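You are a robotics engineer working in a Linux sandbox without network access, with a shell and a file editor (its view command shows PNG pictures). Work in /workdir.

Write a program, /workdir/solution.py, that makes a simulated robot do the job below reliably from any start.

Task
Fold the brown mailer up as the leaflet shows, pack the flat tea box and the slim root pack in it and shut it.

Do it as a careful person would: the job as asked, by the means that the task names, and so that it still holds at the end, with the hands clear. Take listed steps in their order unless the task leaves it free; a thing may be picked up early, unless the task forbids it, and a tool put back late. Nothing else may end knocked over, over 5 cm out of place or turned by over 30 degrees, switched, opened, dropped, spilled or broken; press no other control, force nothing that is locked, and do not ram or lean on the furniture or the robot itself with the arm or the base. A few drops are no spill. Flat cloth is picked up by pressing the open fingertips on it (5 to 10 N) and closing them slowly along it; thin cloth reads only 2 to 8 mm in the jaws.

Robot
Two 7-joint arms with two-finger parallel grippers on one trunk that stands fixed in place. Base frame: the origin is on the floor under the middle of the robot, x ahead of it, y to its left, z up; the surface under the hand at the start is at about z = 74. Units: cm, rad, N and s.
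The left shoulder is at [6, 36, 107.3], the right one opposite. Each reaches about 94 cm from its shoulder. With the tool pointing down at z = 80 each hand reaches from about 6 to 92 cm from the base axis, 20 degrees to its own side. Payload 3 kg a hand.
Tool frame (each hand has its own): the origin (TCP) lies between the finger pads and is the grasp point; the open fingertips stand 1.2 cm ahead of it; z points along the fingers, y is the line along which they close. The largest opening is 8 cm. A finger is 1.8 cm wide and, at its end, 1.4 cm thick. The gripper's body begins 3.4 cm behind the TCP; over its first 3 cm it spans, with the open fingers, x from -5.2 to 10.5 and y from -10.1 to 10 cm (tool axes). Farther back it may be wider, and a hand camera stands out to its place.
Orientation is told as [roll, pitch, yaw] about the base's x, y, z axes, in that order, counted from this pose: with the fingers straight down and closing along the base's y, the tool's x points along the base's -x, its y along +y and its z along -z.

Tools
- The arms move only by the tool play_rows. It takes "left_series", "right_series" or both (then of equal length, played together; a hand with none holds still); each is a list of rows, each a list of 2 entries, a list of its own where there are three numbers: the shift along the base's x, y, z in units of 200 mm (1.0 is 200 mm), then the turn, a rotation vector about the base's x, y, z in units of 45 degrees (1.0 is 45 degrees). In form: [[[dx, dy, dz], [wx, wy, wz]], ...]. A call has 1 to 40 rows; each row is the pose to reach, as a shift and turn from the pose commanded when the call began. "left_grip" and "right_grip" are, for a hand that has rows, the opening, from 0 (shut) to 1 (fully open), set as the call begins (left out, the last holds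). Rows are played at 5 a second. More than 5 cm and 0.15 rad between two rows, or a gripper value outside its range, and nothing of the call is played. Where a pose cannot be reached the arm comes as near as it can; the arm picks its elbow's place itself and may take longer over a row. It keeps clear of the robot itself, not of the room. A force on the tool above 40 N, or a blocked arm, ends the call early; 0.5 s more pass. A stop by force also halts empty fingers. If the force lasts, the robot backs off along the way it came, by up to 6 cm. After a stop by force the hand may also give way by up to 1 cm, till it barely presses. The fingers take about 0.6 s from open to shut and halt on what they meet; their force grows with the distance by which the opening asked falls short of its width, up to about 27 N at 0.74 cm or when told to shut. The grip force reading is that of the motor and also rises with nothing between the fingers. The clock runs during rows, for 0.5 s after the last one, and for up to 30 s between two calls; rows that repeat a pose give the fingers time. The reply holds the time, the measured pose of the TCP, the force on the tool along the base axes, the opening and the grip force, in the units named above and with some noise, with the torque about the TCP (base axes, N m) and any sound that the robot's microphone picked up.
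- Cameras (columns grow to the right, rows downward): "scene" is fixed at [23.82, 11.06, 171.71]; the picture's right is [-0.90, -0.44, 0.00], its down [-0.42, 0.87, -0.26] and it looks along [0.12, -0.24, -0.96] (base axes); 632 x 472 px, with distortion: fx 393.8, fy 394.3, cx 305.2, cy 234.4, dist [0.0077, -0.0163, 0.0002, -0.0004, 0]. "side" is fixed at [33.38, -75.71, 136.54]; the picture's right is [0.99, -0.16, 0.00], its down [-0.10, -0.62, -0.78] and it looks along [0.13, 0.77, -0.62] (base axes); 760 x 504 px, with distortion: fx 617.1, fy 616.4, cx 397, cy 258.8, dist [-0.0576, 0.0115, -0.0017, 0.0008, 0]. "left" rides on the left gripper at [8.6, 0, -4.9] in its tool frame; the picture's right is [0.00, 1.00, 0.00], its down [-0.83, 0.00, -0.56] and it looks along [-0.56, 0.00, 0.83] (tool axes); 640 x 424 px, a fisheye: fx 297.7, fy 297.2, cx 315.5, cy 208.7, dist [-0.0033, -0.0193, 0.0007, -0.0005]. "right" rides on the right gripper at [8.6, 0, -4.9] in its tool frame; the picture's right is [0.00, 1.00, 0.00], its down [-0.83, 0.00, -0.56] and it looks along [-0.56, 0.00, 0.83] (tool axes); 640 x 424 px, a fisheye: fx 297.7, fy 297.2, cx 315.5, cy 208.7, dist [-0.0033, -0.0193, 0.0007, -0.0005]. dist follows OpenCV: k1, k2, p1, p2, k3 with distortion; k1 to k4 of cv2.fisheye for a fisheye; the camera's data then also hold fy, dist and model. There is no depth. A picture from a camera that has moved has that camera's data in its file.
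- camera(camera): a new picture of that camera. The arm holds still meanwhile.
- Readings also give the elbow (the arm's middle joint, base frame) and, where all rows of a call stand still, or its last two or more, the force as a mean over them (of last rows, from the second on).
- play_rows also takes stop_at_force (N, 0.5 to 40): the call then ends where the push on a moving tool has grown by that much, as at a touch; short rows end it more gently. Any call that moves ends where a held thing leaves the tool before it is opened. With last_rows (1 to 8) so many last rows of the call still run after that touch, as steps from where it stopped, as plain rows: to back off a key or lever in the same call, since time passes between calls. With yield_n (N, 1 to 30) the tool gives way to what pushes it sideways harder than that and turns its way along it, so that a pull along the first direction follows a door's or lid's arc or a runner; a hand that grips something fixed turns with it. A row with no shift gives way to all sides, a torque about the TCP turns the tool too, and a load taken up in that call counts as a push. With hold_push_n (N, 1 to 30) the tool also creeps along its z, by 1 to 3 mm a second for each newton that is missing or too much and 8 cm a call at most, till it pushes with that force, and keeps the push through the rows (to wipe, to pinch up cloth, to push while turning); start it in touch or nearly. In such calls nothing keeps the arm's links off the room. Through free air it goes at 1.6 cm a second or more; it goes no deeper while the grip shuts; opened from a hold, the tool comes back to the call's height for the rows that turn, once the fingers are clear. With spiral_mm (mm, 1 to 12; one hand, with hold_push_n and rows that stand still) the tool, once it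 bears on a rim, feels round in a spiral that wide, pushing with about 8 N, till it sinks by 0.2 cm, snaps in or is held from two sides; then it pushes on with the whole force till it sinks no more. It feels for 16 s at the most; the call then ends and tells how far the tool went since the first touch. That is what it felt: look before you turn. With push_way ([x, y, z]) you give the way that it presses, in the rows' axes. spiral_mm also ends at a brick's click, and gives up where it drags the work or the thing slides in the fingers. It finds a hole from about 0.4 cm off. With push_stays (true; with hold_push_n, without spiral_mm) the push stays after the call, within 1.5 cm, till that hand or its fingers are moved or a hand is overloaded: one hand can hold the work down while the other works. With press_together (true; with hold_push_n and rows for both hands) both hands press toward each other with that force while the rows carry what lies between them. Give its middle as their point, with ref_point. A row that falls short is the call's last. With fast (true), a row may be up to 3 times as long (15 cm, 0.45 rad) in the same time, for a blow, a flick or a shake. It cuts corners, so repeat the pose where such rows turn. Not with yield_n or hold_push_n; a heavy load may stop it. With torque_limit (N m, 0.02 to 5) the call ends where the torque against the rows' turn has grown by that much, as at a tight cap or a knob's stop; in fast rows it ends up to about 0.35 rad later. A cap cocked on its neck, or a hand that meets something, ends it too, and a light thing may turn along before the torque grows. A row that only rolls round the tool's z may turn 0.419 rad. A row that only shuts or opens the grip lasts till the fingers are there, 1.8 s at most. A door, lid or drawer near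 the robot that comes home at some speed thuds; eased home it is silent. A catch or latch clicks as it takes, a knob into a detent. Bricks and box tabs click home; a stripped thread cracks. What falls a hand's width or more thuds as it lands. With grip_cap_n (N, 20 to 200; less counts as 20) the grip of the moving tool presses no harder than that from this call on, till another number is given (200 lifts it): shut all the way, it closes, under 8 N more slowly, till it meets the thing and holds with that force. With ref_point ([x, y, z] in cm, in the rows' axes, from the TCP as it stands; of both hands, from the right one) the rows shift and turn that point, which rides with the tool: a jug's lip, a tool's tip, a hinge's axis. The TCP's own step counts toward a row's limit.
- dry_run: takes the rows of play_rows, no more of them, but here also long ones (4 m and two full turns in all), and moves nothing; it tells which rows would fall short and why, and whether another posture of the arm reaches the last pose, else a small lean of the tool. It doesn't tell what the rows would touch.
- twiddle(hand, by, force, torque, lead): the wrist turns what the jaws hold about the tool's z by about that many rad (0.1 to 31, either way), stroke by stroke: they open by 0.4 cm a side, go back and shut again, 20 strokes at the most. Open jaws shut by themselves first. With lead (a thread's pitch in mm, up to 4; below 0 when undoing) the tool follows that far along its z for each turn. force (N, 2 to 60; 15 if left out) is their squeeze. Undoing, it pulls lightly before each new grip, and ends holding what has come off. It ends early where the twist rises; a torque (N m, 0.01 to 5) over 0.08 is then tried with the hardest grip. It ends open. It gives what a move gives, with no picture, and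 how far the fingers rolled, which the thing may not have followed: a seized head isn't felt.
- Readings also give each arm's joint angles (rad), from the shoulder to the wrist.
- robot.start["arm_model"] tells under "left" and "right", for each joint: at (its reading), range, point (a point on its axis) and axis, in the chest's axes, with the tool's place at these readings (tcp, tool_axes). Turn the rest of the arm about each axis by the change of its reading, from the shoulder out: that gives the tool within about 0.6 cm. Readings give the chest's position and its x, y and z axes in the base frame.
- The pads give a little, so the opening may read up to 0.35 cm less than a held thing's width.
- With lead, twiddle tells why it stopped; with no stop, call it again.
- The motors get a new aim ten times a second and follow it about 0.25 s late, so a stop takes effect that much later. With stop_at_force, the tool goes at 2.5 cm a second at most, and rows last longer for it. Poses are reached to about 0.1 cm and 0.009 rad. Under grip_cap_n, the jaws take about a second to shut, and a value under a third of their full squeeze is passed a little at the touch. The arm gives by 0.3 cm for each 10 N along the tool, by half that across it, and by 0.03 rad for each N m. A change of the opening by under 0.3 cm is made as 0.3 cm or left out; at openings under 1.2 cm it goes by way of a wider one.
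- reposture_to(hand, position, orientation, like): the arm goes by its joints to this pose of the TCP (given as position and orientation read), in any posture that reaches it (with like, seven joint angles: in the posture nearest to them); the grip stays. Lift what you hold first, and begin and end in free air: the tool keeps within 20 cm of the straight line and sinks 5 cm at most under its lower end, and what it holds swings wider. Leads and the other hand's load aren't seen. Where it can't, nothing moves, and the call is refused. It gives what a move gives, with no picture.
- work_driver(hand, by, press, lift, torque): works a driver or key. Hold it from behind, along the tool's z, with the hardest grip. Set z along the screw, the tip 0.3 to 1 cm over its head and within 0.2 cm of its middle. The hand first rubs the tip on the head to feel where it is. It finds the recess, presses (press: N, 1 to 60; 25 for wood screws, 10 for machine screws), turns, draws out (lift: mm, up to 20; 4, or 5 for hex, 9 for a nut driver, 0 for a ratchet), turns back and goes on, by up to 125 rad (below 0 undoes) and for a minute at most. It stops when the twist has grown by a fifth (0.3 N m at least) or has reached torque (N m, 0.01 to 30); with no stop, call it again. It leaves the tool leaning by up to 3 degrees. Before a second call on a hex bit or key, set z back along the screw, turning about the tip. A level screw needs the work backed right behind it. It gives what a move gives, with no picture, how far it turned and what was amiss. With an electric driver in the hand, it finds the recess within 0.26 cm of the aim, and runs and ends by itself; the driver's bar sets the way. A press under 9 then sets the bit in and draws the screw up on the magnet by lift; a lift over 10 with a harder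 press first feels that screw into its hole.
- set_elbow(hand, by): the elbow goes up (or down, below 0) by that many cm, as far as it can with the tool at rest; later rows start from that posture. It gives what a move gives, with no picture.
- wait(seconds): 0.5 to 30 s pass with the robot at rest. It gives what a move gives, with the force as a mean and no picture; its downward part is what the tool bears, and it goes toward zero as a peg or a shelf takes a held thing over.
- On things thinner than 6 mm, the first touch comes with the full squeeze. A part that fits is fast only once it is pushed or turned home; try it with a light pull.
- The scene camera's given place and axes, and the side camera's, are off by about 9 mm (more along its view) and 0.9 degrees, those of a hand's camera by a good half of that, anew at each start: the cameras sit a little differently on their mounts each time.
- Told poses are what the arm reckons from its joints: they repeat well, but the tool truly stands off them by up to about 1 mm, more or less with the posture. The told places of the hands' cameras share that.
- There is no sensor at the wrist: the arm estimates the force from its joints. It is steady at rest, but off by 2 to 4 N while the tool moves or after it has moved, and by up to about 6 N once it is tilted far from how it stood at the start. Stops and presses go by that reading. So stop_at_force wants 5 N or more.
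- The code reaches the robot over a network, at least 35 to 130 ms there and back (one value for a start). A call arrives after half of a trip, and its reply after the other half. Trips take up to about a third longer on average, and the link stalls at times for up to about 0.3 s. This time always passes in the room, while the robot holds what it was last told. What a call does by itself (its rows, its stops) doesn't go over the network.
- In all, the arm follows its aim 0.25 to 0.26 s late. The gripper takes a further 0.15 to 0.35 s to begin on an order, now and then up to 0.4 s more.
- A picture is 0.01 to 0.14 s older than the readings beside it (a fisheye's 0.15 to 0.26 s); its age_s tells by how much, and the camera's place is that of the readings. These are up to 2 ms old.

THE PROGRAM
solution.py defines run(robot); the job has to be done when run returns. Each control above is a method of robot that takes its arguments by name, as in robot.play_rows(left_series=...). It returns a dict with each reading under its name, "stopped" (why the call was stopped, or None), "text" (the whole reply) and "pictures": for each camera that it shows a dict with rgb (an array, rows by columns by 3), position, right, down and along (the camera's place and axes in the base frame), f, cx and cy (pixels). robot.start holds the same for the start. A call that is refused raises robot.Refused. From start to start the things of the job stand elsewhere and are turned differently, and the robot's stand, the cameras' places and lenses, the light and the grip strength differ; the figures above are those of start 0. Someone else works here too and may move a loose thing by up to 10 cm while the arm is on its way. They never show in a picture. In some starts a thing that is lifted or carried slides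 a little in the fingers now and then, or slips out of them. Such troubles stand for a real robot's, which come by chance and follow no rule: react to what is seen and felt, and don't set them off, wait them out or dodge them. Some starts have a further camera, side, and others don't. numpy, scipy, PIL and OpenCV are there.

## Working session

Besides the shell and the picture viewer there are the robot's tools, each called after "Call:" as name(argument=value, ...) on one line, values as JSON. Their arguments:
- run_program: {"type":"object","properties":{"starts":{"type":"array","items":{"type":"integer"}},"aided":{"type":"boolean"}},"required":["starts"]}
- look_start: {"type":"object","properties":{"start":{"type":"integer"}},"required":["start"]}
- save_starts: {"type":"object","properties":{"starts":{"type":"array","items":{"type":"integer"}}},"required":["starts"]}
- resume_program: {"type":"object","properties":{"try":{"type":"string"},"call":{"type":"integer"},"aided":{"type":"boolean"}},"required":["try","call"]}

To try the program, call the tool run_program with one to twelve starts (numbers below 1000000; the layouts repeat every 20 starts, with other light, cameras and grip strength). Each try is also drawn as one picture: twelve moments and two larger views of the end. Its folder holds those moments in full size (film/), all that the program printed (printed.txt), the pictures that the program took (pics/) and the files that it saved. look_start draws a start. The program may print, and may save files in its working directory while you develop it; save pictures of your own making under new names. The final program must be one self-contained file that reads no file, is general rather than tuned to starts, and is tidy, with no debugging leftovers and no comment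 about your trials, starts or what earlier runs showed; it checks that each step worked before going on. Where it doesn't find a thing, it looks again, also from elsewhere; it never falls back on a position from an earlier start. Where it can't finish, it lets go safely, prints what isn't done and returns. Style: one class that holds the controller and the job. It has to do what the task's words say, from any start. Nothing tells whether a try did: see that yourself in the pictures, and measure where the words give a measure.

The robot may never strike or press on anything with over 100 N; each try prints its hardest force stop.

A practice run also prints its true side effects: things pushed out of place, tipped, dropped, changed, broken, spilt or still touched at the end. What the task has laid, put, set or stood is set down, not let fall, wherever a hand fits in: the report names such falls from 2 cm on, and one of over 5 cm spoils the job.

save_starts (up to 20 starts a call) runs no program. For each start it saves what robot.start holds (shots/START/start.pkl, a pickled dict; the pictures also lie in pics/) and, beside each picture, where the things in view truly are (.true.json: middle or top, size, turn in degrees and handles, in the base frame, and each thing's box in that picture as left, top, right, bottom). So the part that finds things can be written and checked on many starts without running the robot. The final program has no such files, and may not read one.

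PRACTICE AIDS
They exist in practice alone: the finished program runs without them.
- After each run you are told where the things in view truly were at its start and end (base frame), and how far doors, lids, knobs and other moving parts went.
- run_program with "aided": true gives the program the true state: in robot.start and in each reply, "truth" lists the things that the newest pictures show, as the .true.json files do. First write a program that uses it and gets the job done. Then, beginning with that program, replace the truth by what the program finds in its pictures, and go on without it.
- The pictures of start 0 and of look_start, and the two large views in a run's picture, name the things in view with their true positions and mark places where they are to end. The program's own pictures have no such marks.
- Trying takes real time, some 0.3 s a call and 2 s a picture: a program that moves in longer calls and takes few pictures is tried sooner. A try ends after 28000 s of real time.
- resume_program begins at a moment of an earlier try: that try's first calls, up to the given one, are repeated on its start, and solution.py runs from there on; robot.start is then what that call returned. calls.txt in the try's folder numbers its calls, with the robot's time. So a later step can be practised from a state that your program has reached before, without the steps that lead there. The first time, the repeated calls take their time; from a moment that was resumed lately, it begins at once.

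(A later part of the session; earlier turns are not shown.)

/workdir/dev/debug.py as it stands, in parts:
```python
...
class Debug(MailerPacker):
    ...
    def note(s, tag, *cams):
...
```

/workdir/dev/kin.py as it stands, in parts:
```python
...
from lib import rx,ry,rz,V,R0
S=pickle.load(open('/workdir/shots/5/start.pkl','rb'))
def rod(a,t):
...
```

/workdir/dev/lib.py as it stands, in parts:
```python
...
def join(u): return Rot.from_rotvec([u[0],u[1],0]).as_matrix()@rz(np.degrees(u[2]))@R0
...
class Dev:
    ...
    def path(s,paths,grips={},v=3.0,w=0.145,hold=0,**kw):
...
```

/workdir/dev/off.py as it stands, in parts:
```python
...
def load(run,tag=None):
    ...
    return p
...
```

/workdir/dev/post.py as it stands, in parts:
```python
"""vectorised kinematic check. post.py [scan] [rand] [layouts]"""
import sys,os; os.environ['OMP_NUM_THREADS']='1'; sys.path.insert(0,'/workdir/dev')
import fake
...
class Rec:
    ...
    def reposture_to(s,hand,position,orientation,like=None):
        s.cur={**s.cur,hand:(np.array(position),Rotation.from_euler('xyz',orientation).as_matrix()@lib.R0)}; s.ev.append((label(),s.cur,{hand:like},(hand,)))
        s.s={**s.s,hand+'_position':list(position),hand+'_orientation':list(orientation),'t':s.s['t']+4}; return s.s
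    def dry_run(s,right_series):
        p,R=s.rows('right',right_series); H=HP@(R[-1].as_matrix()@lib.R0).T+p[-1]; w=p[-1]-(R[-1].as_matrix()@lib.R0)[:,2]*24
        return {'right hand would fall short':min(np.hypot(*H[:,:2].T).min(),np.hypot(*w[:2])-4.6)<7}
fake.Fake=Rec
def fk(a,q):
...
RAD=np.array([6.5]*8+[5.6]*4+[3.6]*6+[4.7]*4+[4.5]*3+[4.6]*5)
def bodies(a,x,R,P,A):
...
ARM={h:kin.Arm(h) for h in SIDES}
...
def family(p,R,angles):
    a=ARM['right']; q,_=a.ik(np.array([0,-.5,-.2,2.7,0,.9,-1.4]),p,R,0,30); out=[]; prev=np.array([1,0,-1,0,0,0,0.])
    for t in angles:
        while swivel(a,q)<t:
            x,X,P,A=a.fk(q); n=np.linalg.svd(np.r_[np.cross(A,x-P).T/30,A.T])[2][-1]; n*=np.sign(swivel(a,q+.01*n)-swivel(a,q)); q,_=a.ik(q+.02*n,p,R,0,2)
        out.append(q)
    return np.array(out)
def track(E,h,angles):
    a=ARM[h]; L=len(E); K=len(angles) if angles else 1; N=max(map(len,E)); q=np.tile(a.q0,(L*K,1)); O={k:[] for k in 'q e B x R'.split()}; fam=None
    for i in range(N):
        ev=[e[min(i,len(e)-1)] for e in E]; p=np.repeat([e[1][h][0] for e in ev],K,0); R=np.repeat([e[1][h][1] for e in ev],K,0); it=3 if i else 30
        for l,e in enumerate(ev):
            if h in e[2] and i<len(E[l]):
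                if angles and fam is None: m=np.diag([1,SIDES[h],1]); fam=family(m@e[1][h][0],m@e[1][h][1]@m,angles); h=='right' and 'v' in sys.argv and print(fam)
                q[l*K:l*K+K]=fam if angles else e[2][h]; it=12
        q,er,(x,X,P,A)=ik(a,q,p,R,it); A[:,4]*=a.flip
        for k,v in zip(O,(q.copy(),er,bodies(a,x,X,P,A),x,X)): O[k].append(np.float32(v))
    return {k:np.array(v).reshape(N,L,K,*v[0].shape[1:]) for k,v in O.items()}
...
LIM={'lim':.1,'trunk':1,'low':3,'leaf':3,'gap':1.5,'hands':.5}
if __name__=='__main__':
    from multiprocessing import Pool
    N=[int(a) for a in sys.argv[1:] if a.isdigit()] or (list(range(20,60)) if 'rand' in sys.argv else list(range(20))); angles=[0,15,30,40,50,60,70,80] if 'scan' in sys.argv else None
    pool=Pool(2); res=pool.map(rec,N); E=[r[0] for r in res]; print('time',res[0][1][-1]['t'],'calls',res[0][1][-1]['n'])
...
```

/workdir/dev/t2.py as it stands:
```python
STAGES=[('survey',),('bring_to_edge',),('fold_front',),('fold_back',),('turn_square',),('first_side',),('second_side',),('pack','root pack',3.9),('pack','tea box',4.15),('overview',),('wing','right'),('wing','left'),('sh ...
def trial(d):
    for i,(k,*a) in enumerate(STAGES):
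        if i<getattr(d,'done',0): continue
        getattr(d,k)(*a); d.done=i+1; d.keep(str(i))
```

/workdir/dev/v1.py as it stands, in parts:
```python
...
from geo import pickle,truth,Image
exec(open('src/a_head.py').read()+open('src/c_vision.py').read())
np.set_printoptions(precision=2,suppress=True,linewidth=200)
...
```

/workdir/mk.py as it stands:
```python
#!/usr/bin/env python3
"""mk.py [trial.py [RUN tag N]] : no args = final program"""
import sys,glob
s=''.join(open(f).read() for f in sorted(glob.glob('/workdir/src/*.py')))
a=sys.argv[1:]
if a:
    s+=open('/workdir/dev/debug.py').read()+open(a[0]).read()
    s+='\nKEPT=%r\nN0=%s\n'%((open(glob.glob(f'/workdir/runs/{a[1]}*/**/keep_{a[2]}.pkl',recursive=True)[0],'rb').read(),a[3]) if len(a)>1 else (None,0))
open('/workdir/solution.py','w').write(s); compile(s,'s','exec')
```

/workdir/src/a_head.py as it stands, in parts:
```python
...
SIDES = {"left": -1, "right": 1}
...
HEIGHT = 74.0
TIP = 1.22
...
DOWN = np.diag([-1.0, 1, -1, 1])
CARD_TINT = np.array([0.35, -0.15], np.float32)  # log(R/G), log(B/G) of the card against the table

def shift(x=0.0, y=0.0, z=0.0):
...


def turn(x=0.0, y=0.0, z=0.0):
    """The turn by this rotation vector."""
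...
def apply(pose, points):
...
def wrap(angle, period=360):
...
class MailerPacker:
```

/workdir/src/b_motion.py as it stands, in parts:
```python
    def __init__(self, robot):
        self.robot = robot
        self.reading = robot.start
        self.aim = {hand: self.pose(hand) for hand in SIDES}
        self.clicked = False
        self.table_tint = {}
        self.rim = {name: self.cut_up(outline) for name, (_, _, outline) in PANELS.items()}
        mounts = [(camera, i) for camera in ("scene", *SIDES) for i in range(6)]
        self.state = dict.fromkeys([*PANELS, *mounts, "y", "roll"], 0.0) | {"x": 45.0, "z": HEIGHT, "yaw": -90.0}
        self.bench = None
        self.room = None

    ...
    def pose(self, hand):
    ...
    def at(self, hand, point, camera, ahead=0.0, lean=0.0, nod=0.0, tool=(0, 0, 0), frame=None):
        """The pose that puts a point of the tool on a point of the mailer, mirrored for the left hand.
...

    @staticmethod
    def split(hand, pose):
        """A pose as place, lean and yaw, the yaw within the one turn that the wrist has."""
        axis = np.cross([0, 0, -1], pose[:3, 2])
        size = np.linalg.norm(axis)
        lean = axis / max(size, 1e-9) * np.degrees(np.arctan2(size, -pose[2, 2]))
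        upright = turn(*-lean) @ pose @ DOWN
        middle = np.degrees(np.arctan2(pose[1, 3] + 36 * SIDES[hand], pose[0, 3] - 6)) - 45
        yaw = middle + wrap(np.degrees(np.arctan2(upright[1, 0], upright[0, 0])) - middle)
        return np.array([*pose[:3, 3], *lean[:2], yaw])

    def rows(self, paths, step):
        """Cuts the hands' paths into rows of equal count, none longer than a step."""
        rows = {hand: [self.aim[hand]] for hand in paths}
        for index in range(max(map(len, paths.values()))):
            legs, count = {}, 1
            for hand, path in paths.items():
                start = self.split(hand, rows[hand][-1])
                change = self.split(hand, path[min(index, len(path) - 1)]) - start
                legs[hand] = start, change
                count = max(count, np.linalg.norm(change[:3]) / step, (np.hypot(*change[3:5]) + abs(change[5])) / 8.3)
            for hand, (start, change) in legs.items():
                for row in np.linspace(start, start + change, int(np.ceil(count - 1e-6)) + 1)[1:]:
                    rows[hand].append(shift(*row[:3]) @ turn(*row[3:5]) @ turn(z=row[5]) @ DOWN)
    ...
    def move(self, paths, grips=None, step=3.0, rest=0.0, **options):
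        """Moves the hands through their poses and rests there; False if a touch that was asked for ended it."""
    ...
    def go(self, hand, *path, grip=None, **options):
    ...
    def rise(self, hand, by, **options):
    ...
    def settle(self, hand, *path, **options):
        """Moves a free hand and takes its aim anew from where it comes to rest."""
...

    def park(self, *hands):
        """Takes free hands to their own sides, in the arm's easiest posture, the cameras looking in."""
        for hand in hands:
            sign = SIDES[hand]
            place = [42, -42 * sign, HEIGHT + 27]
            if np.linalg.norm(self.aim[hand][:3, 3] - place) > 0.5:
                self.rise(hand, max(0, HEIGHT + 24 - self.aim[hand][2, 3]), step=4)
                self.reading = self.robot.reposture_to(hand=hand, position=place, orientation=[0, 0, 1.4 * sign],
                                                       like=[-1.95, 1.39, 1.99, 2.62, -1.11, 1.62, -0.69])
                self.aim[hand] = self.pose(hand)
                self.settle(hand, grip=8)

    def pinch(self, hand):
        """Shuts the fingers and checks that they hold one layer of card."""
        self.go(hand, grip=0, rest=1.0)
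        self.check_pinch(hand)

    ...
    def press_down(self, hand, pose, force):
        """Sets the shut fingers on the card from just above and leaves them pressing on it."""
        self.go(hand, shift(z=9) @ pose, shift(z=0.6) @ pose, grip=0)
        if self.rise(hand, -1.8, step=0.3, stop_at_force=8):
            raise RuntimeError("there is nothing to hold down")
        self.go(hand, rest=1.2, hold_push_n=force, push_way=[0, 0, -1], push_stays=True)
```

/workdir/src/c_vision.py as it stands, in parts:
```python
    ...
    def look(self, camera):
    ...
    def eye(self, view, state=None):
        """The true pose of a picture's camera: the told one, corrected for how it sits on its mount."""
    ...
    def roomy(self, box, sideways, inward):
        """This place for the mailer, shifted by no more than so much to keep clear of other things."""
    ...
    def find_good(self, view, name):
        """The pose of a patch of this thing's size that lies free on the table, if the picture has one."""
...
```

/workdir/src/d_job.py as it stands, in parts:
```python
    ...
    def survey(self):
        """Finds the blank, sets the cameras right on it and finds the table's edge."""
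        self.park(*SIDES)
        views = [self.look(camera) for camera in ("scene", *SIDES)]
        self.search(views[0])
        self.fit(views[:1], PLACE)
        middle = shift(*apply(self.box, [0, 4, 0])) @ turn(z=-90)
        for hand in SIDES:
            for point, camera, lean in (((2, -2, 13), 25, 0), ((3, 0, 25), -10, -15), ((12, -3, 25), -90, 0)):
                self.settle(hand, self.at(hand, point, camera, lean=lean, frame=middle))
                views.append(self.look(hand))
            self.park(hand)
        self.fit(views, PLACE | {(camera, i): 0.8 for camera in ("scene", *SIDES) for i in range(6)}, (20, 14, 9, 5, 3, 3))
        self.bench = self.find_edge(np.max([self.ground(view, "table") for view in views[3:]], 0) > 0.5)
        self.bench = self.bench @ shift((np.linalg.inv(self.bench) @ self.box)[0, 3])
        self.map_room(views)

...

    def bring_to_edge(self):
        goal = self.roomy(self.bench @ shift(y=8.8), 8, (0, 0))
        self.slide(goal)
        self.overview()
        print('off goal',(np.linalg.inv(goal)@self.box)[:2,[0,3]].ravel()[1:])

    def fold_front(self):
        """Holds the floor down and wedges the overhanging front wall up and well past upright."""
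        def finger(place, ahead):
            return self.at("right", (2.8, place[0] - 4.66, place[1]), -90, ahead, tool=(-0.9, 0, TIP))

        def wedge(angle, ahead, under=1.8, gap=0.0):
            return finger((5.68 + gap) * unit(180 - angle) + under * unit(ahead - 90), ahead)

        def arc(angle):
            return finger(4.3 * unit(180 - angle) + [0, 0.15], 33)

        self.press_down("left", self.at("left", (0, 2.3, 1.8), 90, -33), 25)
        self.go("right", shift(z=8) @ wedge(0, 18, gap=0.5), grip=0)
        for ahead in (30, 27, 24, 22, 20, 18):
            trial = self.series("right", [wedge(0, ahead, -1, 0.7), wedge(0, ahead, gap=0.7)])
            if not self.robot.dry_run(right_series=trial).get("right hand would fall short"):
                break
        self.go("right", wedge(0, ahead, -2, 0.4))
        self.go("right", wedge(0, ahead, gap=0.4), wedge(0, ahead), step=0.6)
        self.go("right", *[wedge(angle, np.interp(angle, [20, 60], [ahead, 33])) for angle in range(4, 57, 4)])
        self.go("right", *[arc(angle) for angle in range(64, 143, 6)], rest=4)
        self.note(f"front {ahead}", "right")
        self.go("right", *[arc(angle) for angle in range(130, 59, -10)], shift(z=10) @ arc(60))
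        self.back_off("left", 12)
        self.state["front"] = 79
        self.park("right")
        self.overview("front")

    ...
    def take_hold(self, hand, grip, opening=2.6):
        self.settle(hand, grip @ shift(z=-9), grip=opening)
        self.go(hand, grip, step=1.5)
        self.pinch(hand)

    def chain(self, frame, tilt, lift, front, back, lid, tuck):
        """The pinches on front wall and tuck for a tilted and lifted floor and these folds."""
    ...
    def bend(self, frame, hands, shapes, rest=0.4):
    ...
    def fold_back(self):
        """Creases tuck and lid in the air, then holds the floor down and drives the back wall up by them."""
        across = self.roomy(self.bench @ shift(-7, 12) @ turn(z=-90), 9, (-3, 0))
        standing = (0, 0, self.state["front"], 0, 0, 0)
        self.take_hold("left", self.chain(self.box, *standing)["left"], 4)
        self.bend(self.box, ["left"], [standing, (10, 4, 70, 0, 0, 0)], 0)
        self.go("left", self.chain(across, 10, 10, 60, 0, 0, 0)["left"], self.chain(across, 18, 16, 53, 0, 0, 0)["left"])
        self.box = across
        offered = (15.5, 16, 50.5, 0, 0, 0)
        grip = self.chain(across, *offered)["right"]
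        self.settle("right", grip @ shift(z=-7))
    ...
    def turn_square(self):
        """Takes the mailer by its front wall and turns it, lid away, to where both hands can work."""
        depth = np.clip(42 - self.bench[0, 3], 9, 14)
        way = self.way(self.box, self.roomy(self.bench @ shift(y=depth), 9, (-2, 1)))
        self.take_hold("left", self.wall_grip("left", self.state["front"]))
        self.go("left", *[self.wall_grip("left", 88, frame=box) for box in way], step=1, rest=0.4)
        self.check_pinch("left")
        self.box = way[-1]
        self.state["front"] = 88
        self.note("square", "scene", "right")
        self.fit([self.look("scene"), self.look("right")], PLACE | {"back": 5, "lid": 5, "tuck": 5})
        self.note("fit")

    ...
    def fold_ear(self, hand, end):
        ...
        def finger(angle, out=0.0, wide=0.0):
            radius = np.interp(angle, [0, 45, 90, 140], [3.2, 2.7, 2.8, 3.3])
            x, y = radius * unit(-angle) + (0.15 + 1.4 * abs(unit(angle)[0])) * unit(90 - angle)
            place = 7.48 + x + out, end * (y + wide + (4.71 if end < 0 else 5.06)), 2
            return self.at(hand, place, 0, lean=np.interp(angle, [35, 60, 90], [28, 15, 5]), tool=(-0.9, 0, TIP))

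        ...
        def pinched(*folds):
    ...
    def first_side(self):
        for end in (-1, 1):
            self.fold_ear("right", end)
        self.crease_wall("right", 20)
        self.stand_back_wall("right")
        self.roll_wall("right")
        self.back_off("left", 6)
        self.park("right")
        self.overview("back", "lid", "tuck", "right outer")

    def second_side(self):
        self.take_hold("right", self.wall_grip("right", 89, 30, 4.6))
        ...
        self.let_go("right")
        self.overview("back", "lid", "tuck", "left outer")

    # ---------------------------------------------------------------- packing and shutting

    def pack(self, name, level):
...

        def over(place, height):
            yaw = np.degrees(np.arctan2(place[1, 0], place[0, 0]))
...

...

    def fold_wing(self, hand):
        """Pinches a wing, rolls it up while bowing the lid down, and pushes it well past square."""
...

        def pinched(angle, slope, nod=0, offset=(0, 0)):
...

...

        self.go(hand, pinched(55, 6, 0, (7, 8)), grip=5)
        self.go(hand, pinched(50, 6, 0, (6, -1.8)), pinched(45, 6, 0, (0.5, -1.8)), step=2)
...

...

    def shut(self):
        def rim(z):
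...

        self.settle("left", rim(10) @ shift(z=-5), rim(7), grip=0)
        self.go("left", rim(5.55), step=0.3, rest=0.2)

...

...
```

```bash
cd /workdir && cat > dev/k3.py <<'E'
import sys; sys.path.insert(0,'/workdir/dev')
from post import *
a=ARM['right']; np.set_printoptions(precision=2,suppress=True,linewidth=200)
class S: start=pickle.load(open('/workdir/shots/5/start.pkl','rb'))
p=MailerPacker(S); SW=np.arange(-25,116,10.)
def bsw(q):
    x,X,P,A=fk(a,q); u=P[:,4]-P[:,1]; u/=np.linalg.norm(u,axis=1,keepdims=True); e=P[:,3]-P[:,1]; up=np.array([0,0,1.])-u[:,2:]*u; up/=np.linalg.norm(up,axis=1,keepdims=True)
    return np.arctan2((e*np.cross(u,up)).sum(1),(e*up).sum(1))
def sweep(T,SW=SW):
    w=apply(T,[0,0,-24])-[6,-36,107.3]; az=np.arctan2(w[1],w[0]); u=w/np.linalg.norm(w)
    E=(Rotation.from_rotvec(np.radians(SW)[:,None]*u)*Rotation.from_euler('ZYZ',[az,-.3,0])).as_euler('ZYZ')
    q=np.c_[E,SW*0+2.6,-np.radians(SW)*.8,1+np.abs(SW)/130,SW*0]
    X=fk(a,q)[1]; q[:,6]=np.arctan2(X[:,:,1]@T[:3,0],X[:,:,0]@T[:3,0])
    for i in range(30):
        x,X,P,A=fk(a,q); s=bsw(q); e=np.c_[(T[:3,3]-x)/30,Rotation.from_matrix(T[:3,:3]@X.swapaxes(1,2)).as_rotvec(),np.radians(SW)-s]
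        J=np.concatenate([np.cross(A,x[:,None]-P)/30,A,np.stack([(bsw(q+1e-4*np.eye(7)[k])-s)/1e-4 if k<4 else s*0 for k in range(7)],1)[...,None]],2)
        dq=(J@np.linalg.solve(J.swapaxes(1,2)@J+1e-4*np.eye(7),e[...,None]))[...,0]; q=q+dq*np.minimum(1,.3/(np.abs(dq).max(1,keepdims=True)+1e-9))
    q2=q*[1,-1,1,1,1,1,1]+[np.pi,0,np.pi,0,0,0,0]; mid=(a.lo+a.hi)/2; Q=mid+wrap(np.stack([q,q2])-mid,2*np.pi); m=np.minimum(Q-a.lo,a.hi-Q)
    b=m[...,:3].min(2).argmax(0); Q=Q[b,range(len(b))]; m=m[b,range(len(b))]; A[:,4]*=a.flip; B=bodies(a,x,X,P,A); tr=(np.hypot(B[...,0],B[...,1])-RAD-6.7).min(1)
    return Q,''.join('?' if np.abs(k).max()>.01 else str(j.argmin()+1) if j.min()<.05 else 'T' if t<0 else 'o' if j.min()<.2 else '.' for k,j,t in zip(e,m,tr))
if __name__=='__main__':
  for cam in (-90,-70,-50):
    for ex in (23,28,36):
        for ah in (20,30):
            o=f'cam{cam} ex{ex} ah{ah} '
            for y in (-15,-7,0,7,14):
                p.state.update(x=ex+8.8,y=y,yaw=-90)
                o+=f' y{y}:'+sweep(p.at('right',(2.8,-10,-1.5),cam,ah,tool=(-.9,0,TIP)))[1]
            print(o)
E
python3 dev/k3.py
```

```text
cam-90 ex23 ah20  y-15:56.ooo777777444 y-7:TT...o777777772 y0:TTooo7777777772 y7:T77777777777722 y14:TT7777777777722
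cam-90 ex23 ah30  y-15:6ooooo444777745 y-7:TT....oo7777772 y0:TTTTTTTT7777772 y7:77TTTTT77777772 y14:777777777777722
cam-90 ex28 ah20  y-15:56..o7777774444 y-7:T..oo7777777722 y0:TTo777777777722 y7:T77777777777722 y14:TT7777777777722
cam-90 ex28 ah30  y-15:6..oooo77777455 y-7:TT...oo77777722 y0:TT.ooo777777722 y7:777777777777722 y14:777777777777722
cam-90 ex36 ah20  y-15:T5.o77777o.oo22 y-7:TTo7777777ooo22 y0:TT777777777o222 y7:T77777777777222 y14:TTo777777777222
cam-90 ex36 ah30  y-15:5...o77777ooo52 y-7:T...o7777777o22 y0:T.oo77777777222 y7:777777777777222 y14:777777777777222
cam-70 ex23 ah20  y-15:56.o77777444444 y-7:TTo7777777ooo22 y0:T7777777777oo22 y7:TT777777777o222 y14:TTTo777777oo222
cam-70 ex23 ah30  y-15:6oooo7777744445 y-7:TToo77777777o22 y0:777777777777T22 y7:777777777777222 y14:T77777777777222
cam-70 ex28 ah20  y-15:56.77777ooo4444 y-7:TT7777777o..o22 y0:T77777777oo.o22 y7:TT7777777ooo222 y14:TTTooooooooo222
cam-70 ex28 ah30  y-15:6..o77777444455 y-7:TTo7777777ooo22 y0:T7777777777oo22 y7:77777777777o222 y14:TT77777777oo222
cam-70 ex36 ah20  y-15:T5o777o....oo22 y-7:TT7777oo....o22 y0:TT777ooo...o222 y7:T.oooooo...o222 y14:TT.........o222
cam-70 ex36 ah30  y-15:5..7777oooooo55 y-7:?.777777oo..o22 y0:T7777777oo.o222 y7:77777777oo.o222 y14:TTo7777ooo.o222
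cam-50 ex23 ah20  y-15:56o777o44444444 y-7:T77777ooooooo22 y0:T777oooo....o22 y7:TT..o......o222 y14:TTT........o222
cam-50 ex23 ah30  y-15:6oo777744444445 y-7:T7777777ooooo22 y0:7777777TTTTTT22 y7:TT777TTTTTTT222 y14:TTTooooo...T222
cam-50 ex28 ah20  y-15:56777oooooo4444 y-7:TT77oo......o22 y0:T7ooo.......o22 y7:TT.........o222 y14:TT.........o222
cam-50 ex28 ah30  y-15:6.7777ooo444455 y-7:T77777oo..ooo22 y0:77777ooo....o22 y7:TTooooo....o222 y14:TTT........o222
cam-50 ex36 ah20  y-15:T577.......oo22 y-7:To7o........o22 y0:TT.........o222 y7:T..........o222 y14:TT.........o222
cam-50 ex36 ah30  y-15:5o777o...oooo55 y-7:?777oo......o22 y0:T77oo.......222 y7:TTo........o222 y14:TT.........o222
```

```bash
cd /workdir && python3 - <<'E'
import re
def sub(f,a,b,n=1):
    s=open(f).read(); assert s.count(a)>=1,(f,a); open(f,'w').write(s.replace(a,b) if n==0 else s.replace(a,b,n))
A,B,C,D=['src/'+f for f in ('a_head.py','b_motion.py','c_vision.py','d_job.py')]
sub(A,'CARD_TINT','ELBOW_UP = [0.0, -0.3, -0.15, 2.55, 0.0, 0.9, -1.45]\nELBOW_OUT = [-2.1, 1.2, 2.0, 2.45, -1.05, 1.45, -0.75]\nCARD_TINT')
sub(B,'pose[0, 3] - 6)) - 45','pose[0, 3] - 6)) + 45 * SIDES[hand]')
s=open(B).read(); i=s.index('    def park('); j=s.index('    def pinch(')
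s=s[:i]+'''    @staticmethod
    def above(pose):
        return shift(z=max(2, HEIGHT + 17 - pose[2, 3])) @ pose

    def approach(self, hand, *path, **options):
        """Brings a free hand down to these poses from above."""
        self.settle(hand, self.above(path[0]), *path, **options)

    def park(self, *hands, elbow=ELBOW_OUT):
        """Takes free hands to their own sides, open, the cameras looking in."""
        homes = {hand: shift(47, -40 * SIDES[hand], HEIGHT + 27) @ turn(z=80 * SIDES[hand]) @ DOWN for hand in hands}
        away = [hand for hand in hands if np.abs(self.aim[hand] - homes[hand]).max() > 0.5]
        if away:
            self.move({hand: [self.above(self.aim[hand]), homes[hand]] for hand in away}, step=4)
        for hand in hands:
            if np.abs(np.subtract(self.reading[f"{hand}_joint angles"], elbow)).max() > 0.15:
                self.reading = self.robot.reposture_to(hand=hand, position=homes[hand][:3, 3].tolist(),
                                                       orientation=[0, 0, 1.4 * SIDES[hand]], like=elbow)
                self.aim[hand] = self.pose(hand)
        self.move({hand: [homes[hand]] for hand in hands}, dict.fromkeys(hands, 8), rest=0.6)
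        self.aim.update({hand: self.pose(hand) for hand in hands})

'''+s[j:]
s=s.replace('self.go(hand, shift(z=9) @ pose, shift(z=0.6) @ pose, grip=0)','self.go(hand, shift(z=11) @ pose, shift(z=0.6) @ pose, grip=0)')
s=s.replace('        self.bench = None\n','        self.near, self.far = "right", "left"\n        self.bench = None\n')
open(B,'w').write(s)
s=open(D).read(); i=s.index('    def fold_front('); j=s.index('    # ---------------------------------------------------------------- packing')
mid=s[i:j].replace('"right outer"','f"{self.near} outer"').replace('"left outer"','f"{self.far} outer"').replace('"right"','self.near').replace('"left"','self.far')
mid=mid.replace('dry_run(right_series=trial).get("right hand would fall short")','dry_run(**{f"{self.near}_series": trial}).get(f"{self.near} hand would fall short")')
mid=mid.replace('''        self.press_down(self.far, self.at(self.far, (0, 2.3, 1.8), 90, -33), 25)
        self.go(self.near, shift(z=8) @ wedge(0, 18, gap=0.5), grip=0)
''','''        self.near, self.far = ("right", "left") if apply(self.box, [0, -18, 0])[1] < 0 else ("left", "right")
        self.park(self.near, elbow=ELBOW_UP)
        self.press_down(self.far, self.at(self.far, (0, 2.3, 1.8), 90, -33), 25)
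        self.go(self.near, self.at(self.near, (14, -5, 20), -90), shift(z=8) @ wedge(0, 18, gap=0.5), grip=0)
''')
mid=mid.replace('''shift(z=10) @ arc(60))
''','''shift(z=6) @ arc(60),
                self.at(self.near, (14, -5, 20), -90))
''').replace('''        self.state["front"] = 79
        self.park(self.near)
''','''        self.state["front"] = 79
''')
mid=mid.replace('across = self.roomy(self.bench @ shift(-7, 12) @ turn(z=-90), 9, (-3, 0))','sign = SIDES[self.near]\n        across = self.roomy(self.stage(-8 * sign, 16) @ turn(z=-90 * sign), 16, (-2, 0))')
mid=mid.replace('''        self.bend(self.box, [self.far], [standing, (10, 4, 70, 0, 0, 0)], 0)
        self.go(self.far, self.chain(across, 10, 10, 60, 0, 0, 0)[self.far],''','''        self.bend(self.box, [self.far], [standing, (0, 14, 75, 0, 0, 0)], 0)
        self.go(self.far, self.chain(across, 5, 14, 70, 0, 0, 0)[self.far],''')
mid=mid.replace('''        depth = np.clip(42 - self.bench[0, 3], 9, 14)
        way = self.way(self.box, self.roomy(self.bench @ shift(y=depth), 9, (-2, 1)))''','''        way = self.way(self.box, self.roomy(self.stage(0, 17), 16, (-1, 1)))''')
mid=mid.replace('self.settle(hand, grip @ shift(z=-9), grip=opening)','self.approach(hand, grip @ shift(z=-6), grip=opening)')
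mid=mid.replace('lean=np.interp(angle, [35, 60, 90], [28, 15, 5])','lean=np.interp(angle, [35, 60, 90], [19 + 9 * end, 12 + 3 * end, 5])')
s=s[:i]+mid+s[j:]
s=s.replace('''    def bring_to_edge(self):
        goal = self.roomy(self.bench @ shift(y=8.8), 8, (0, 0))''','''    def stage(self, sideways, depth):
        """A place square to the table's edge and in easy reach, no deeper on the table than this."""
        return self.bench @ shift(sideways, np.clip(45 - self.bench[0, 3], 8.8, depth))

    def bring_to_edge(self):
        goal = self.roomy(self.stage((np.linalg.inv(self.bench) @ self.box)[0, 3], 8.8), 8, (0, 0))''')
s=s.replace('        self.bench = self.bench @ shift((np.linalg.inv(self.bench) @ self.box)[0, 3])\n','')
i=s.index('        def over(place'); j=s.index('    def fold_wing')
s=s[:i]+'''        self.park(hand, elbow=ELBOW_UP)
        self.settle(hand, shift(z=10) @ self.grasp(hand, place)[0])
        place, score2 = self.find_good(self.look(hand), name)
        print(name, place[:2, 3], score, score2)
        grasp, nod = self.grasp(hand, place)
        self.go(hand, shift(z=3) @ grasp)
        self.go(hand, grasp, step=1)
        self.go(hand, grip=0, rest=1.6, grip_cap_n=20)
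        width = self.width(hand)
        self.go(hand, shift(z=10) @ grasp, *[self.at(hand, (0, 0.1, z), 0, nod=nod) for z in (12, 9)])
        self.go(hand, self.at(hand, (0, 0.1, level), 0, nod=nod), step=0.5, rest=0.2)
        self.note(f"low {width} {self.width(hand)}", hand)
        self.go(hand, grip=width + 0.6, rest=1, grip_cap_n=200)
        self.rise(hand, 8, step=1)

    def grasp(self, hand, place):
        """The grasp across a thing, and its nod: close to the shoulder the hand has to lean away from it."""
        reach = place[:3, 3] - [6, -36 * SIDES[hand], place[2, 3]]
        yaw = np.degrees(np.arctan2(place[1, 0], place[0, 0]))
        level = shift(*place[:2, 3], HEIGHT + 2.05) @ turn(z=55 * SIDES[hand] + wrap(yaw - 55 * SIDES[hand], 180))
        distance = np.linalg.norm(reach)
        roll, nod, _ = np.cross([0, 0, 1], reach / distance) @ level[:3, :3] * np.clip(2.4 * (31 - distance), 0, 20)
        return shift(z=0.03 * abs(roll)) @ level @ turn(roll, nod) @ DOWN, -nod

'''+s[j:]
s=s.replace('self.go(hand, pinched(55, 6, 0, (7, 8)), grip=5)','self.settle(hand, pinched(55, 6, 0, (7, 8)), grip=5)').replace('self.settle("left", rim(10) @ shift(z=-5), rim(7), grip=0)','self.approach("left", rim(7), grip=0)')
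i=s.index('    def shut('); s=s[:i]+s[i:].replace('"right"','self.near').replace('"left"','self.far')
open(D,'w').write(s)
s=open('dev/post.py').read()
s=s.replace("s.s={**s.s,hand+'_position':list(position),","s.s={**s.s,hand+'_position':list(position),")
s=s.replace("                if angles and fam is None: m=np.diag([1,SIDES[h],1]); fam=family(m@e[1][h][0],m@e[1][h][1]@m,angles); h=='right' and 'v' in sys.argv and print(fam)\n                q[l*K:l*K+K]=fam if angles else e[2][h]; it=12",
"                if angles and fam is None: m=np.diag([1,SIDES[h],1]); fam=family(m@e[1][h][0],m@e[1][h][1]@m,[-15,-10,-5,0,5,10,15,20]+angles); fam[8:]=fam[8:]*[1,-1,1,1,1,1,1]+[-np.pi,0,np.pi,0,0,0,0]; h=='right' and 'v' in sys.argv and print(fam)\n                q[l*K:l*K+K]=(fam[8:] if e[2][h][0]<-1 else fam[:8]) if angles else e[2][h]; it=12")
s=s.replace("[0,15,30,40,50,60,70,80]","[45,55,60,65,70,75,80,85]").replace("np.array([0,-.5,-.2,2.7,0,.9,-1.4])","np.array([-.9,-.45,.7,2.55,.4,.9,-1.8])").replace("if 'scan' in sys.argv else None","if 'scan' in sys.argv else None")
open('dev/post.py','w').write(s)
E
./mk.py dev/t2.py; python3 dev/post.py scan
```

```text
multiprocessing.pool.RemoteTraceback: 
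"""
Traceback (most recent call last):
  File "/workdir/dev/post.py", line 86, in rec
    out=sys.stdout; sys.stdout=open(os.devnull,'w'); r=fake.one(n); sys.stdout=out; return r
                                                       ~~~~~~~~^^^
  File "/workdir/dev/fake.py", line 96, in one
    d=D(F); trial(d); return F.bad,d.robot.log,d.marks,F.leaf
            ~~~~~^^^
  File "solution.py", line 865, in trial
  File "solution.py", line 510, in fold_front
  File "solution.py", line 823, in f
TypeError: Rec.dry_run() got an unexpected keyword argument 'left_series'. Did you mean 'right_series'?
"""

The above exception was the direct cause of the following exception:

Traceback (most recent call last):
  File "/workdir/dev/post.py", line 107, in <module>
    pool=Pool(2); res=pool.map(rec,N); E=[r[0] for r in res]; print('time',res[0][1][-1]['t'],'calls',res[0][1][-1]['n'])
                      ~~~~~~~~^^^^^^^
TypeError: Rec.dry_run() got an unexpected keyword argument 'left_series'. Did you mean 'right_series'?
```

```bash
cd /workdir && python3 - <<'E'
s=open('dev/post.py').read()
s=s.replace("""def dry_run(s,right_series):
        p,R=s.rows('right',right_series);""","""def dry_run(s,**a):
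        h=list(a)[0][:-7]; p,R=s.rows(h,a[h+'_series']);""").replace("{'right hand would","{h+' hand would")
open('dev/post.py','w').write(s)
E
cat > dev/ed.py <<'E'
import os; os.chdir('/workdir')
A,B,C,D,F=['src/'+f for f in ('a_head.py','b_motion.py','c_vision.py','d_job.py','e_top.py')]
def sub(f,a,b,n=1):
    s=open(f).read(); assert s.count(a)==n or (n==0 and a in s),(f,s.count(a),a); open(f,'w').write(s.replace(a,b))
def cut(f,a,b,new):
    s=open(f).read(); i=s.index(a); j=s.index(b,i+1) if b else len(s); open(f,'w').write(s[:i]+new+s[j:])
E
python3 dev/post.py scan 2>&1 | tail -60
```

```text
time 668.2 calls 247
slide                 l lim    -1.98/4     .        .        .        .        .        .        .    
slide                 r lim    -5.11/4  -0.86/4     .        .        .        .        .        .    
slide                 gap       0.57/0     .        .        .        .        .        .        .    
park@bring_to_edge    r lim    -0.70/4     .        .        .        .        .        .        .    
park@bring_to_edge    gap       0.31/0     .        .        .        .        .        .        .    
park@fold_front       l lim    -9.90/6  -9.90/6  -9.90/6  -9.90/6  -9.90/6  -9.90/7  -9.90/7  -9.90/6 
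park@fold_front       l trunk  -9.90/8  -9.90/8  -9.90/8  -9.90/8  -9.90/8  -9.90/8     .     -1.95/8 
park@fold_front       r lim    -9.90/6   0.04/4   0.04/4   0.04/4  -0.00/2   0.00/3  -9.90/7  -9.90/7 
park@fold_front       r trunk  -9.90/8  -9.90/8  -9.90/8  -9.90/8  -9.90/8  -9.90/8  -0.87/12 -0.87/12
fold_front            l lim    -4.90/4  -4.90/4  -4.90/4  -4.90/4  -4.90/4  -9.90/7  -9.90/7  -9.90/7 
fold_front            l trunk  -9.90/21 -9.90/21 -9.90/21 -9.90/21 -9.90/21 -9.90/21 -9.90/8  -9.90/8 
fold_front            r lim    -9.90/6  -5.63/4  -1.41/4  -4.81/7  -9.90/7  -9.73/7  -9.90/7  -9.90/7 
fold_front            r trunk  -9.90/9  -9.90/12 -9.90/21 -9.90/21 -9.90/21 -9.90/8  -9.90/8  -9.90/8 
fold_back             l lim    -9.90/3  -6.34/7  -4.23/4  -0.00/4  -0.00/2  -0.00/2  -3.92/7  -3.92/7 
fold_back             l trunk  -4.06/5  -1.69/8  -0.74/17    .        .        .        .        .    
fold_back             r lim    -9.90/3  -3.00/7  -5.52/4  -2.58/1  -0.00/2  -0.00/2  -0.00/2  -0.00/2 
fold_back             r trunk  -3.39/8  -3.73/8  -1.12/17  0.10/17    .        .        .        .    
fold_back             gap      -3.94/1   0.56/2   0.56/2   0.56/2   0.56/2   0.56/2   0.56/2   0.56/2 
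park@fold_back        gap       0.72/0     .        .        .        .        .        .        .    
turn_square           l lim       .        .        .        .        .      0.04/2  -0.00/2  -0.00/2 
fold_ear              l lim     0.05/4   0.07/4   0.08/4   0.09/4   0.09/4   0.09/4   0.00/2  -0.00/2 
fold_ear              r lim     0.04/4   0.08/4   0.09/4   0.09/4   0.10/4   0.10/4   0.01/2  -0.00/2 
crease_wall           l lim     0.05/6     .        .        .        .      0.01/2  -0.00/2  -0.00/2 
crease_wall           r lim     0.05/6   0.06/4     .        .      0.07/2  -0.00/2  -0.00/2  -0.00/2 
stand_back_wall       l lim       .        .        .        .        .      0.01/2  -0.00/2  -0.00/2 
stand_back_wall       r lim       .        .        .        .      0.07/2  -0.00/2  -0.00/2  -0.00/2 
roll_wall             l lim       .        .        .        .        .      0.04/2  -0.00/2  -0.00/2 
roll_wall             r lim    -2.42/6   0.05/4     .        .        .     -0.00/2  -0.00/2  -0.00/2 
first_side            l lim       .        .        .        .        .      0.04/2   0.03/2   0.03/2 
park@first_side       l lim       .        .        .        .        .      0.06/2   0.05/2   0.05/2 
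park@first_side       r lim       .        .        .        .        .      0.05/2   0.05/2   0.05/2 
second_side           r lim       .     -0.39/6     .        .        .        .      0.08/2  -0.00/2 
park@second_side      l lim       .     -9.90/6     .        .        .        .      0.07/2   0.07/2 
park@second_side      r lim    -9.90/6  -9.90/6     .        .        .      0.04/2   0.04/2   0.04/2 
park@pack             l lim       .        .     -0.50/4     .        .        .        .     -0.32/4 
pack                  l lim    -1.68/4  -1.19/4   0.01/4   0.01/4   0.01/4   0.02/4   0.02/4  -1.12/4 
pack                  l trunk  -1.95/5     .        .        .        .        .        .     -1.21/5 
pack                  r lim    -1.83/4  -2.29/4  -0.53/4   0.03/4   0.02/4   0.02/4   0.02/4  -0.32/4 
pack                  r trunk  -2.03/7  -2.39/7     .        .        .        .        .        .    
park@overview         r lim       .     -3.90/4     .        .        .        .        .        .    
park@overview         r trunk  -0.56/7  -0.91/7     .        .        .        .        .        .    
wing                  l lim     0.10/4     .        .        .        .        .      0.01/2  -0.00/2 
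wing                  r lim     0.08/6  -0.37/4     .        .        .        .      0.02/2  -0.00/2 
fold_wing             l lim       .        .        .        .        .        .      0.05/2  -0.00/2 
fold_wing             r lim       .        .        .        .        .        .      0.06/2  -0.00/2 
park@wing             l lim    -0.33/4  -9.90/6     .        .        .        .      0.09/2   0.07/2 
park@wing             r lim     0.10/4  -9.90/6     .        .        .        .      0.10/2   0.08/2 
shut                  l lim       .      0.05/6     .        .        .      0.04/2  -0.00/2  -0.00/2 
shut                  r lim     0.10/6  -0.43/6     .        .        .      0.07/2  -0.00/2  -0.00/2 
park@shut             l lim       .     -9.90/6     .        .        .        .      0.08/2   0.08/2 
park@shut             r lim     0.10/4  -9.90/6  -9.90/6     .        .        .      0.10/2   0.10/2 
turn_square           r lim       .        .        .        .      0.09/2  -0.00/2  -0.00/2  -0.00/2 
first_side            r lim       .        .        .        .        .      0.03/2   0.03/2   0.03/2 
second_side           l lim       .     -0.42/6     .        .        .        .      0.08/2  -0.00/2 
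```

```bash
cd /workdir && python3 - <<'E'
import sys; sys.path.insert(0,'dev')
from post import *
np.set_printoptions(precision=2,suppress=True)
T=shift(47,-40,101)@turn(z=80)@DOWN
f=family(T[:3,3],T[:3,:3],[0,5,68]); f[2]=f[2]*[1,-1,1,1,1,1,1]+[-np.pi,0,np.pi,0,0,0,0]; print(f)
exec(open('/workdir/dev/ed.py').read())
cut(A,'ELBOW_UP','CARD_TINT',f'ELBOW_UP = {f[0].round(2).tolist()}\nELBOW_OUT = {f[2].round(2).tolist()}\n')
E
./mk.py dev/t2.py; python3 dev/post.py; grep -n "def fold_front" solution.py
```

```text
[[-0.09 -0.33 -0.01  2.59 -0.    0.88 -1.49]
 [ 0.15 -0.34 -0.24  2.59 -0.1   0.88 -1.41]
 [-1.84  1.16  1.92  2.5  -1.05  1.44 -0.7 ]]
time 668.2 calls 247
fold_front:507 r lim x10 1:-0.81/4 0:-0.00/4 2:-0.00/4
fold_front:507 r trunk x6 14:-8.44/17 4:-7.72/17 0:-5.67/21
fold_front:512 r lim x5 1:-4.81/7 11:0.03/4 2:0.03/4
fold_front:512 r trunk x11 14:-9.12/21 4:-7.83/21 11:-7.02/8
fold_front:513 r lim x7 2:0.01/6 1:0.02/7 11:0.02/6
fold_front:513 r trunk x11 14:-9.93/21 8:-8.51/8 4:-8.01/21
fold_front:514 r lim x6 0:-0.00/2 2:0.02/6 11:0.03/6
fold_front:514 r trunk x11 14:-9.22/21 8:-8.26/8 4:-7.99/17
fold_front:515 r lim x5 0:-0.00/2 2:0.07/6 11:0.07/6
fold_front:515 r trunk x11 14:-9.48/17 16:-9.17/8 8:-8.39/8
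fold_front:517 r lim x12 0:-1.41/4 2:-0.00/4 4:-0.00/4
fold_front:517 r trunk x11 14:-9.38/17 16:-8.68/8 8:-8.39/8
park@fold_front:521 l lim x6 13:-24.72/6 15:0.03/2 6:0.04/4
park@fold_front:521 l trunk x1 15:-11.03/8
park@fold_front:521 r lim x5 4:0.04/4 0:0.04/2 14:0.04/4
park@fold_front:521 r trunk x1 0:-10.32/8
fold_back:554 l lim x1 19:0.08/2
fold_back:558 r lim x5 4:-0.00/4 18:0.01/4 0:0.01/4
fold_back:560 r lim x5 4:0.00/4 18:0.01/4 0:0.01/4
fold_back:561 r lim x5 18:0.03/4 0:0.04/4 14:0.04/4
fold_back:563 l lim x18 2:-0.00/2 5:-0.00/2 12:-0.00/2
fold_back:563 r lim x17 3:-0.00/2 10:0.02/2 18:0.03/4
fold_back:570 gap x20 13:0.56/2 15:0.56/2 10:0.56/2
fold_back:573 gap x20 1:1.36/1 5:1.36/1 11:1.36/1
fold_ear:602 l lim x1 3:0.09/4
fold_ear:602 r lim x1 4:0.10/4
roll_wall:673 hands x20 4:0.04/0 11:0.04/0 19:0.04/0
roll_wall:676 hands x20 6:-0.21/0 15:-0.21/0 13:-0.21/0
roll_wall:678 hands x20 17:0.32/0 13:0.32/0 10:0.32/0
roll_wall:680 hands x20 13:0.32/0 17:0.32/0 9:0.32/0
pack:710 l lim x4 6:0.01/4 18:0.02/4 15:0.02/4
pack:710 r lim x4 14:0.03/4 9:0.03/4 15:0.05/4
pack:714 l lim x4 6:0.01/4 18:0.02/4 15:0.03/4
pack:714 r lim x4 9:0.03/4 14:0.03/4 15:0.05/4
pack:715 l lim x4 6:0.04/4 18:0.06/4 15:0.07/4
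pack:715 r lim x2 9:0.08/4 14:0.08/4
pack:716 l lim x3 6:0.06/4 18:0.08/4 15:0.09/4
pack:718 l lim x4 6:0.01/4 18:0.02/4 15:0.02/4
pack:718 r lim x4 9:0.04/4 14:0.04/4 15:0.06/4
fold_front:507 l lim x8 13:-4.90/4 15:-3.29/4 3:-0.00/4
fold_front:507 l trunk x6 7:-8.30/17 15:-4.60/17 6:-4.14/21
fold_front:512 l lim x2 3:0.05/4 10:0.05/4
fold_front:512 l trunk x8 7:-10.24/21 3:-7.56/8 10:-6.72/8
fold_front:513 l lim x2 10:0.01/6 3:0.09/4
fold_front:513 l trunk x8 7:-10.38/21 3:-8.02/8 9:-8.01/8
fold_front:514 l lim x1 10:0.02/6
fold_front:514 l trunk x8 7:-9.77/17 9:-7.71/8 6:-7.29/8
fold_front:515 l lim x1 10:0.07/6
fold_front:515 l trunk x8 7:-10.01/17 9:-8.76/8 17:-8.59/8
fold_front:517 l lim x8 13:-3.65/6 15:-2.50/4 3:-0.00/4
fold_front:517 l trunk x8 7:-10.18/17 9:-8.16/8 17:-7.54/8
fold_back:558 l lim x4 6:-0.00/4 7:0.03/4 17:0.03/4
fold_back:560 l lim x4 6:0.00/4 7:0.02/4 17:0.03/4
fold_back:561 l lim x4 6:0.02/4 7:0.04/4 17:0.05/4
493:    def fold_front(self):
```

```bash
cd /workdir && sed -i 's/for cam in (-90,-70,-50):/for cam in (0,):/; s/(2.8,-10,-1.5),cam,ah,tool=(-.9,0,TIP)/(5,-10,-1.5),cam,ah,tool=(0,-1.4,TIP)/' dev/k3.py && python3 dev/k3.py; cat dev/model.py | cut -c1-170 | head -40
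```

```text
cam0 ex23 ah20  y-15:56oooo444444444 y-7:TT....oooooooo2 y0:TT..........o22 y7:TT.........o222 y14:TTT........o222
cam0 ex23 ah30  y-15:67ooo4444444455 y-7:TT...ooooooooo2 y0:TTTTTTTTTTTTT22 y7:TTTTTTTTTTTT222 y14:TTT........T222
cam0 ex28 ah20  y-15:56..ooooo444444 y-7:TT.......oooo22 y0:TT..........o22 y7:TT.........o222 y14:TT.........o222
cam0 ex28 ah30  y-15:67ooooo44444455 y-7:6T......oooooo2 y0:TT..........o22 y7:TT.........o222 y14:TTT........o222
cam0 ex36 ah20  y-15:T7.......oooo22 y-7:To..........o22 y0:TT..........222 y7:T..........o222 y14:TT.........o222
cam0 ex36 ah30  y-15:76.....oooooo55 y-7:7...........o22 y0:T...........o22 y7:TT.........o222 y14:TT.........o222
import numpy as np, cv2
from scipy.spatial.transform import Rotation as Rot
from lib import rx,ry,rz,V,R0
EAR=[(0,.3),(4.0,.3),(4.3,.7),(4.3,4.0),(1.9,5.45),(0,5.45)]
WING=[(0,.1),(1.3,.5),(3,1.8),(4.8,4.0),(4.8,6.5),(0,8.35)]
def panels(a):
    """a: dict of angles f,b,l,t, and per side (R,L): fe,be,o,p,i,w. returns name->(origin,u(out),v(along),outline)"""
    g=lambda k:np.radians(a.get(k,0)); X,Y,Z=np.eye(3); P={}
    rect=lambda L,w,w2=None:[(0,-w),(L,-(w2 or w)),(L,w2 or w),(0,w)]
    def turn(u,n,t): return u*np.cos(t)+n*np.sin(t),n*np.cos(t)-u*np.sin(t)
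    P['floor']=(V(0,-4.66,.15),Y,X,rect(9.32,7.84))
    uf,nf=turn(-Y,Z,g('f')); of=V(0,-4.66,.15); P['FW']=(of,uf,X,rect(5.68,7.48))
    ub,nb=turn(Y,Z,g('b')); ob=V(0,4.66,.15); P['BW']=(ob,ub,X,rect(5.68,7.48))
    ul,nl=turn(ub,nb,g('l')); ol=ob+5.68*ub; P['lid']=(ol,ul,X,rect(8.97,6.7))
    ut,nt=turn(ul,nl,g('t')); P['tuck']=(ol+8.97*ul,ut,X,[(0,-6.3),(3.8,-6.3),(5,-5),(5,5),(3.8,6.3),(0,6.3)])
    for s,k in ((1,'R'),(-1,'L')):
        P['fe'+k]=(of+s*7.48*X,turn(s*X,nf,g('fe'+k))[0],uf,EAR)
        P['be'+k]=(ob+s*7.48*X,turn(s*X,nb,g('be'+k))[0],ub,EAR)
        P['w'+k]=(ol+s*6.7*X,turn(s*X,nl,g('w'+k))[0],ul,WING)
        o,u,n=V(s*7.84,0,.15),s*X,Z
        for q,L,w,w2 in (('o',5.69,4.8,4.8),('p',.69,4.4,4.4),('i',5.58,4.4,4.1)):
            u,n=turn(u,n,g(q+k)); P[q+k]=(o,u,Y,rect(L,w,w2)); o=o+L*u
    return P
def samples(p,step=0.3):
    o,u,v,ol=p; ol=np.array(ol,float); pts=[]
    for a,b in zip(ol,np.roll(ol,-1,0)): pts+=list(np.linspace(a,b,int(np.linalg.norm(b-a)/step)+2))
    for x in np.arange(0,ol[:,0].max(),.4):
        for y in np.arange(ol[:,1].min(),ol[:,1].max(),.4):
            if cv2.pointPolygonTest(ol.astype(np.float32),(x,y),False)>0: pts.append((x,y))
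    pts=np.array(pts); return o+pts[:,:1]*u+pts[:,1:]*v
def boxes(g):
    B={}
    for s,k in ((1,'+'),(-1,'-')):
        y=lambda a,b:sorted((s*(g/2+a),s*(g/2+b)))
        B['tip'+k]=((-.9,.9),y(0,1.4),(-.8,1.22)); B['sh'+k]=((-1,1),y(1.0,2.0),(-2,-.8)); B['rt'+k]=((-1.05,1.05),y(1.2,2.6),(-3.4,-2))
    B['palm']=((-1.9,1.9),(-9,9),(-4.3,-3.4)); B['body']=((-2.1,2.1),(-10.1,10.1),(-12,-4.2)); B['flange']=((-3.15,3.15),(-3.15,3.15),(-11,-8))
    B['box']=((-5.2,-2),(-1.8,1.8),(-9.2,-4.5)); B['cam']=((7.6,10.2),(-1.8,1.8),(-8.5,-4.9)); B['cam2']=((9,11.2),(-1.8,1.8),(-8.5,-6.3)); B['brk']=((3,8),(-.7,.7),(-10,
    B['wrist']=((-4.2,4.2),(-4.2,4.2),(-29,-11))
    return {k:np.array(v,float) for k,v in B.items()}
def sdf(b,q):
```

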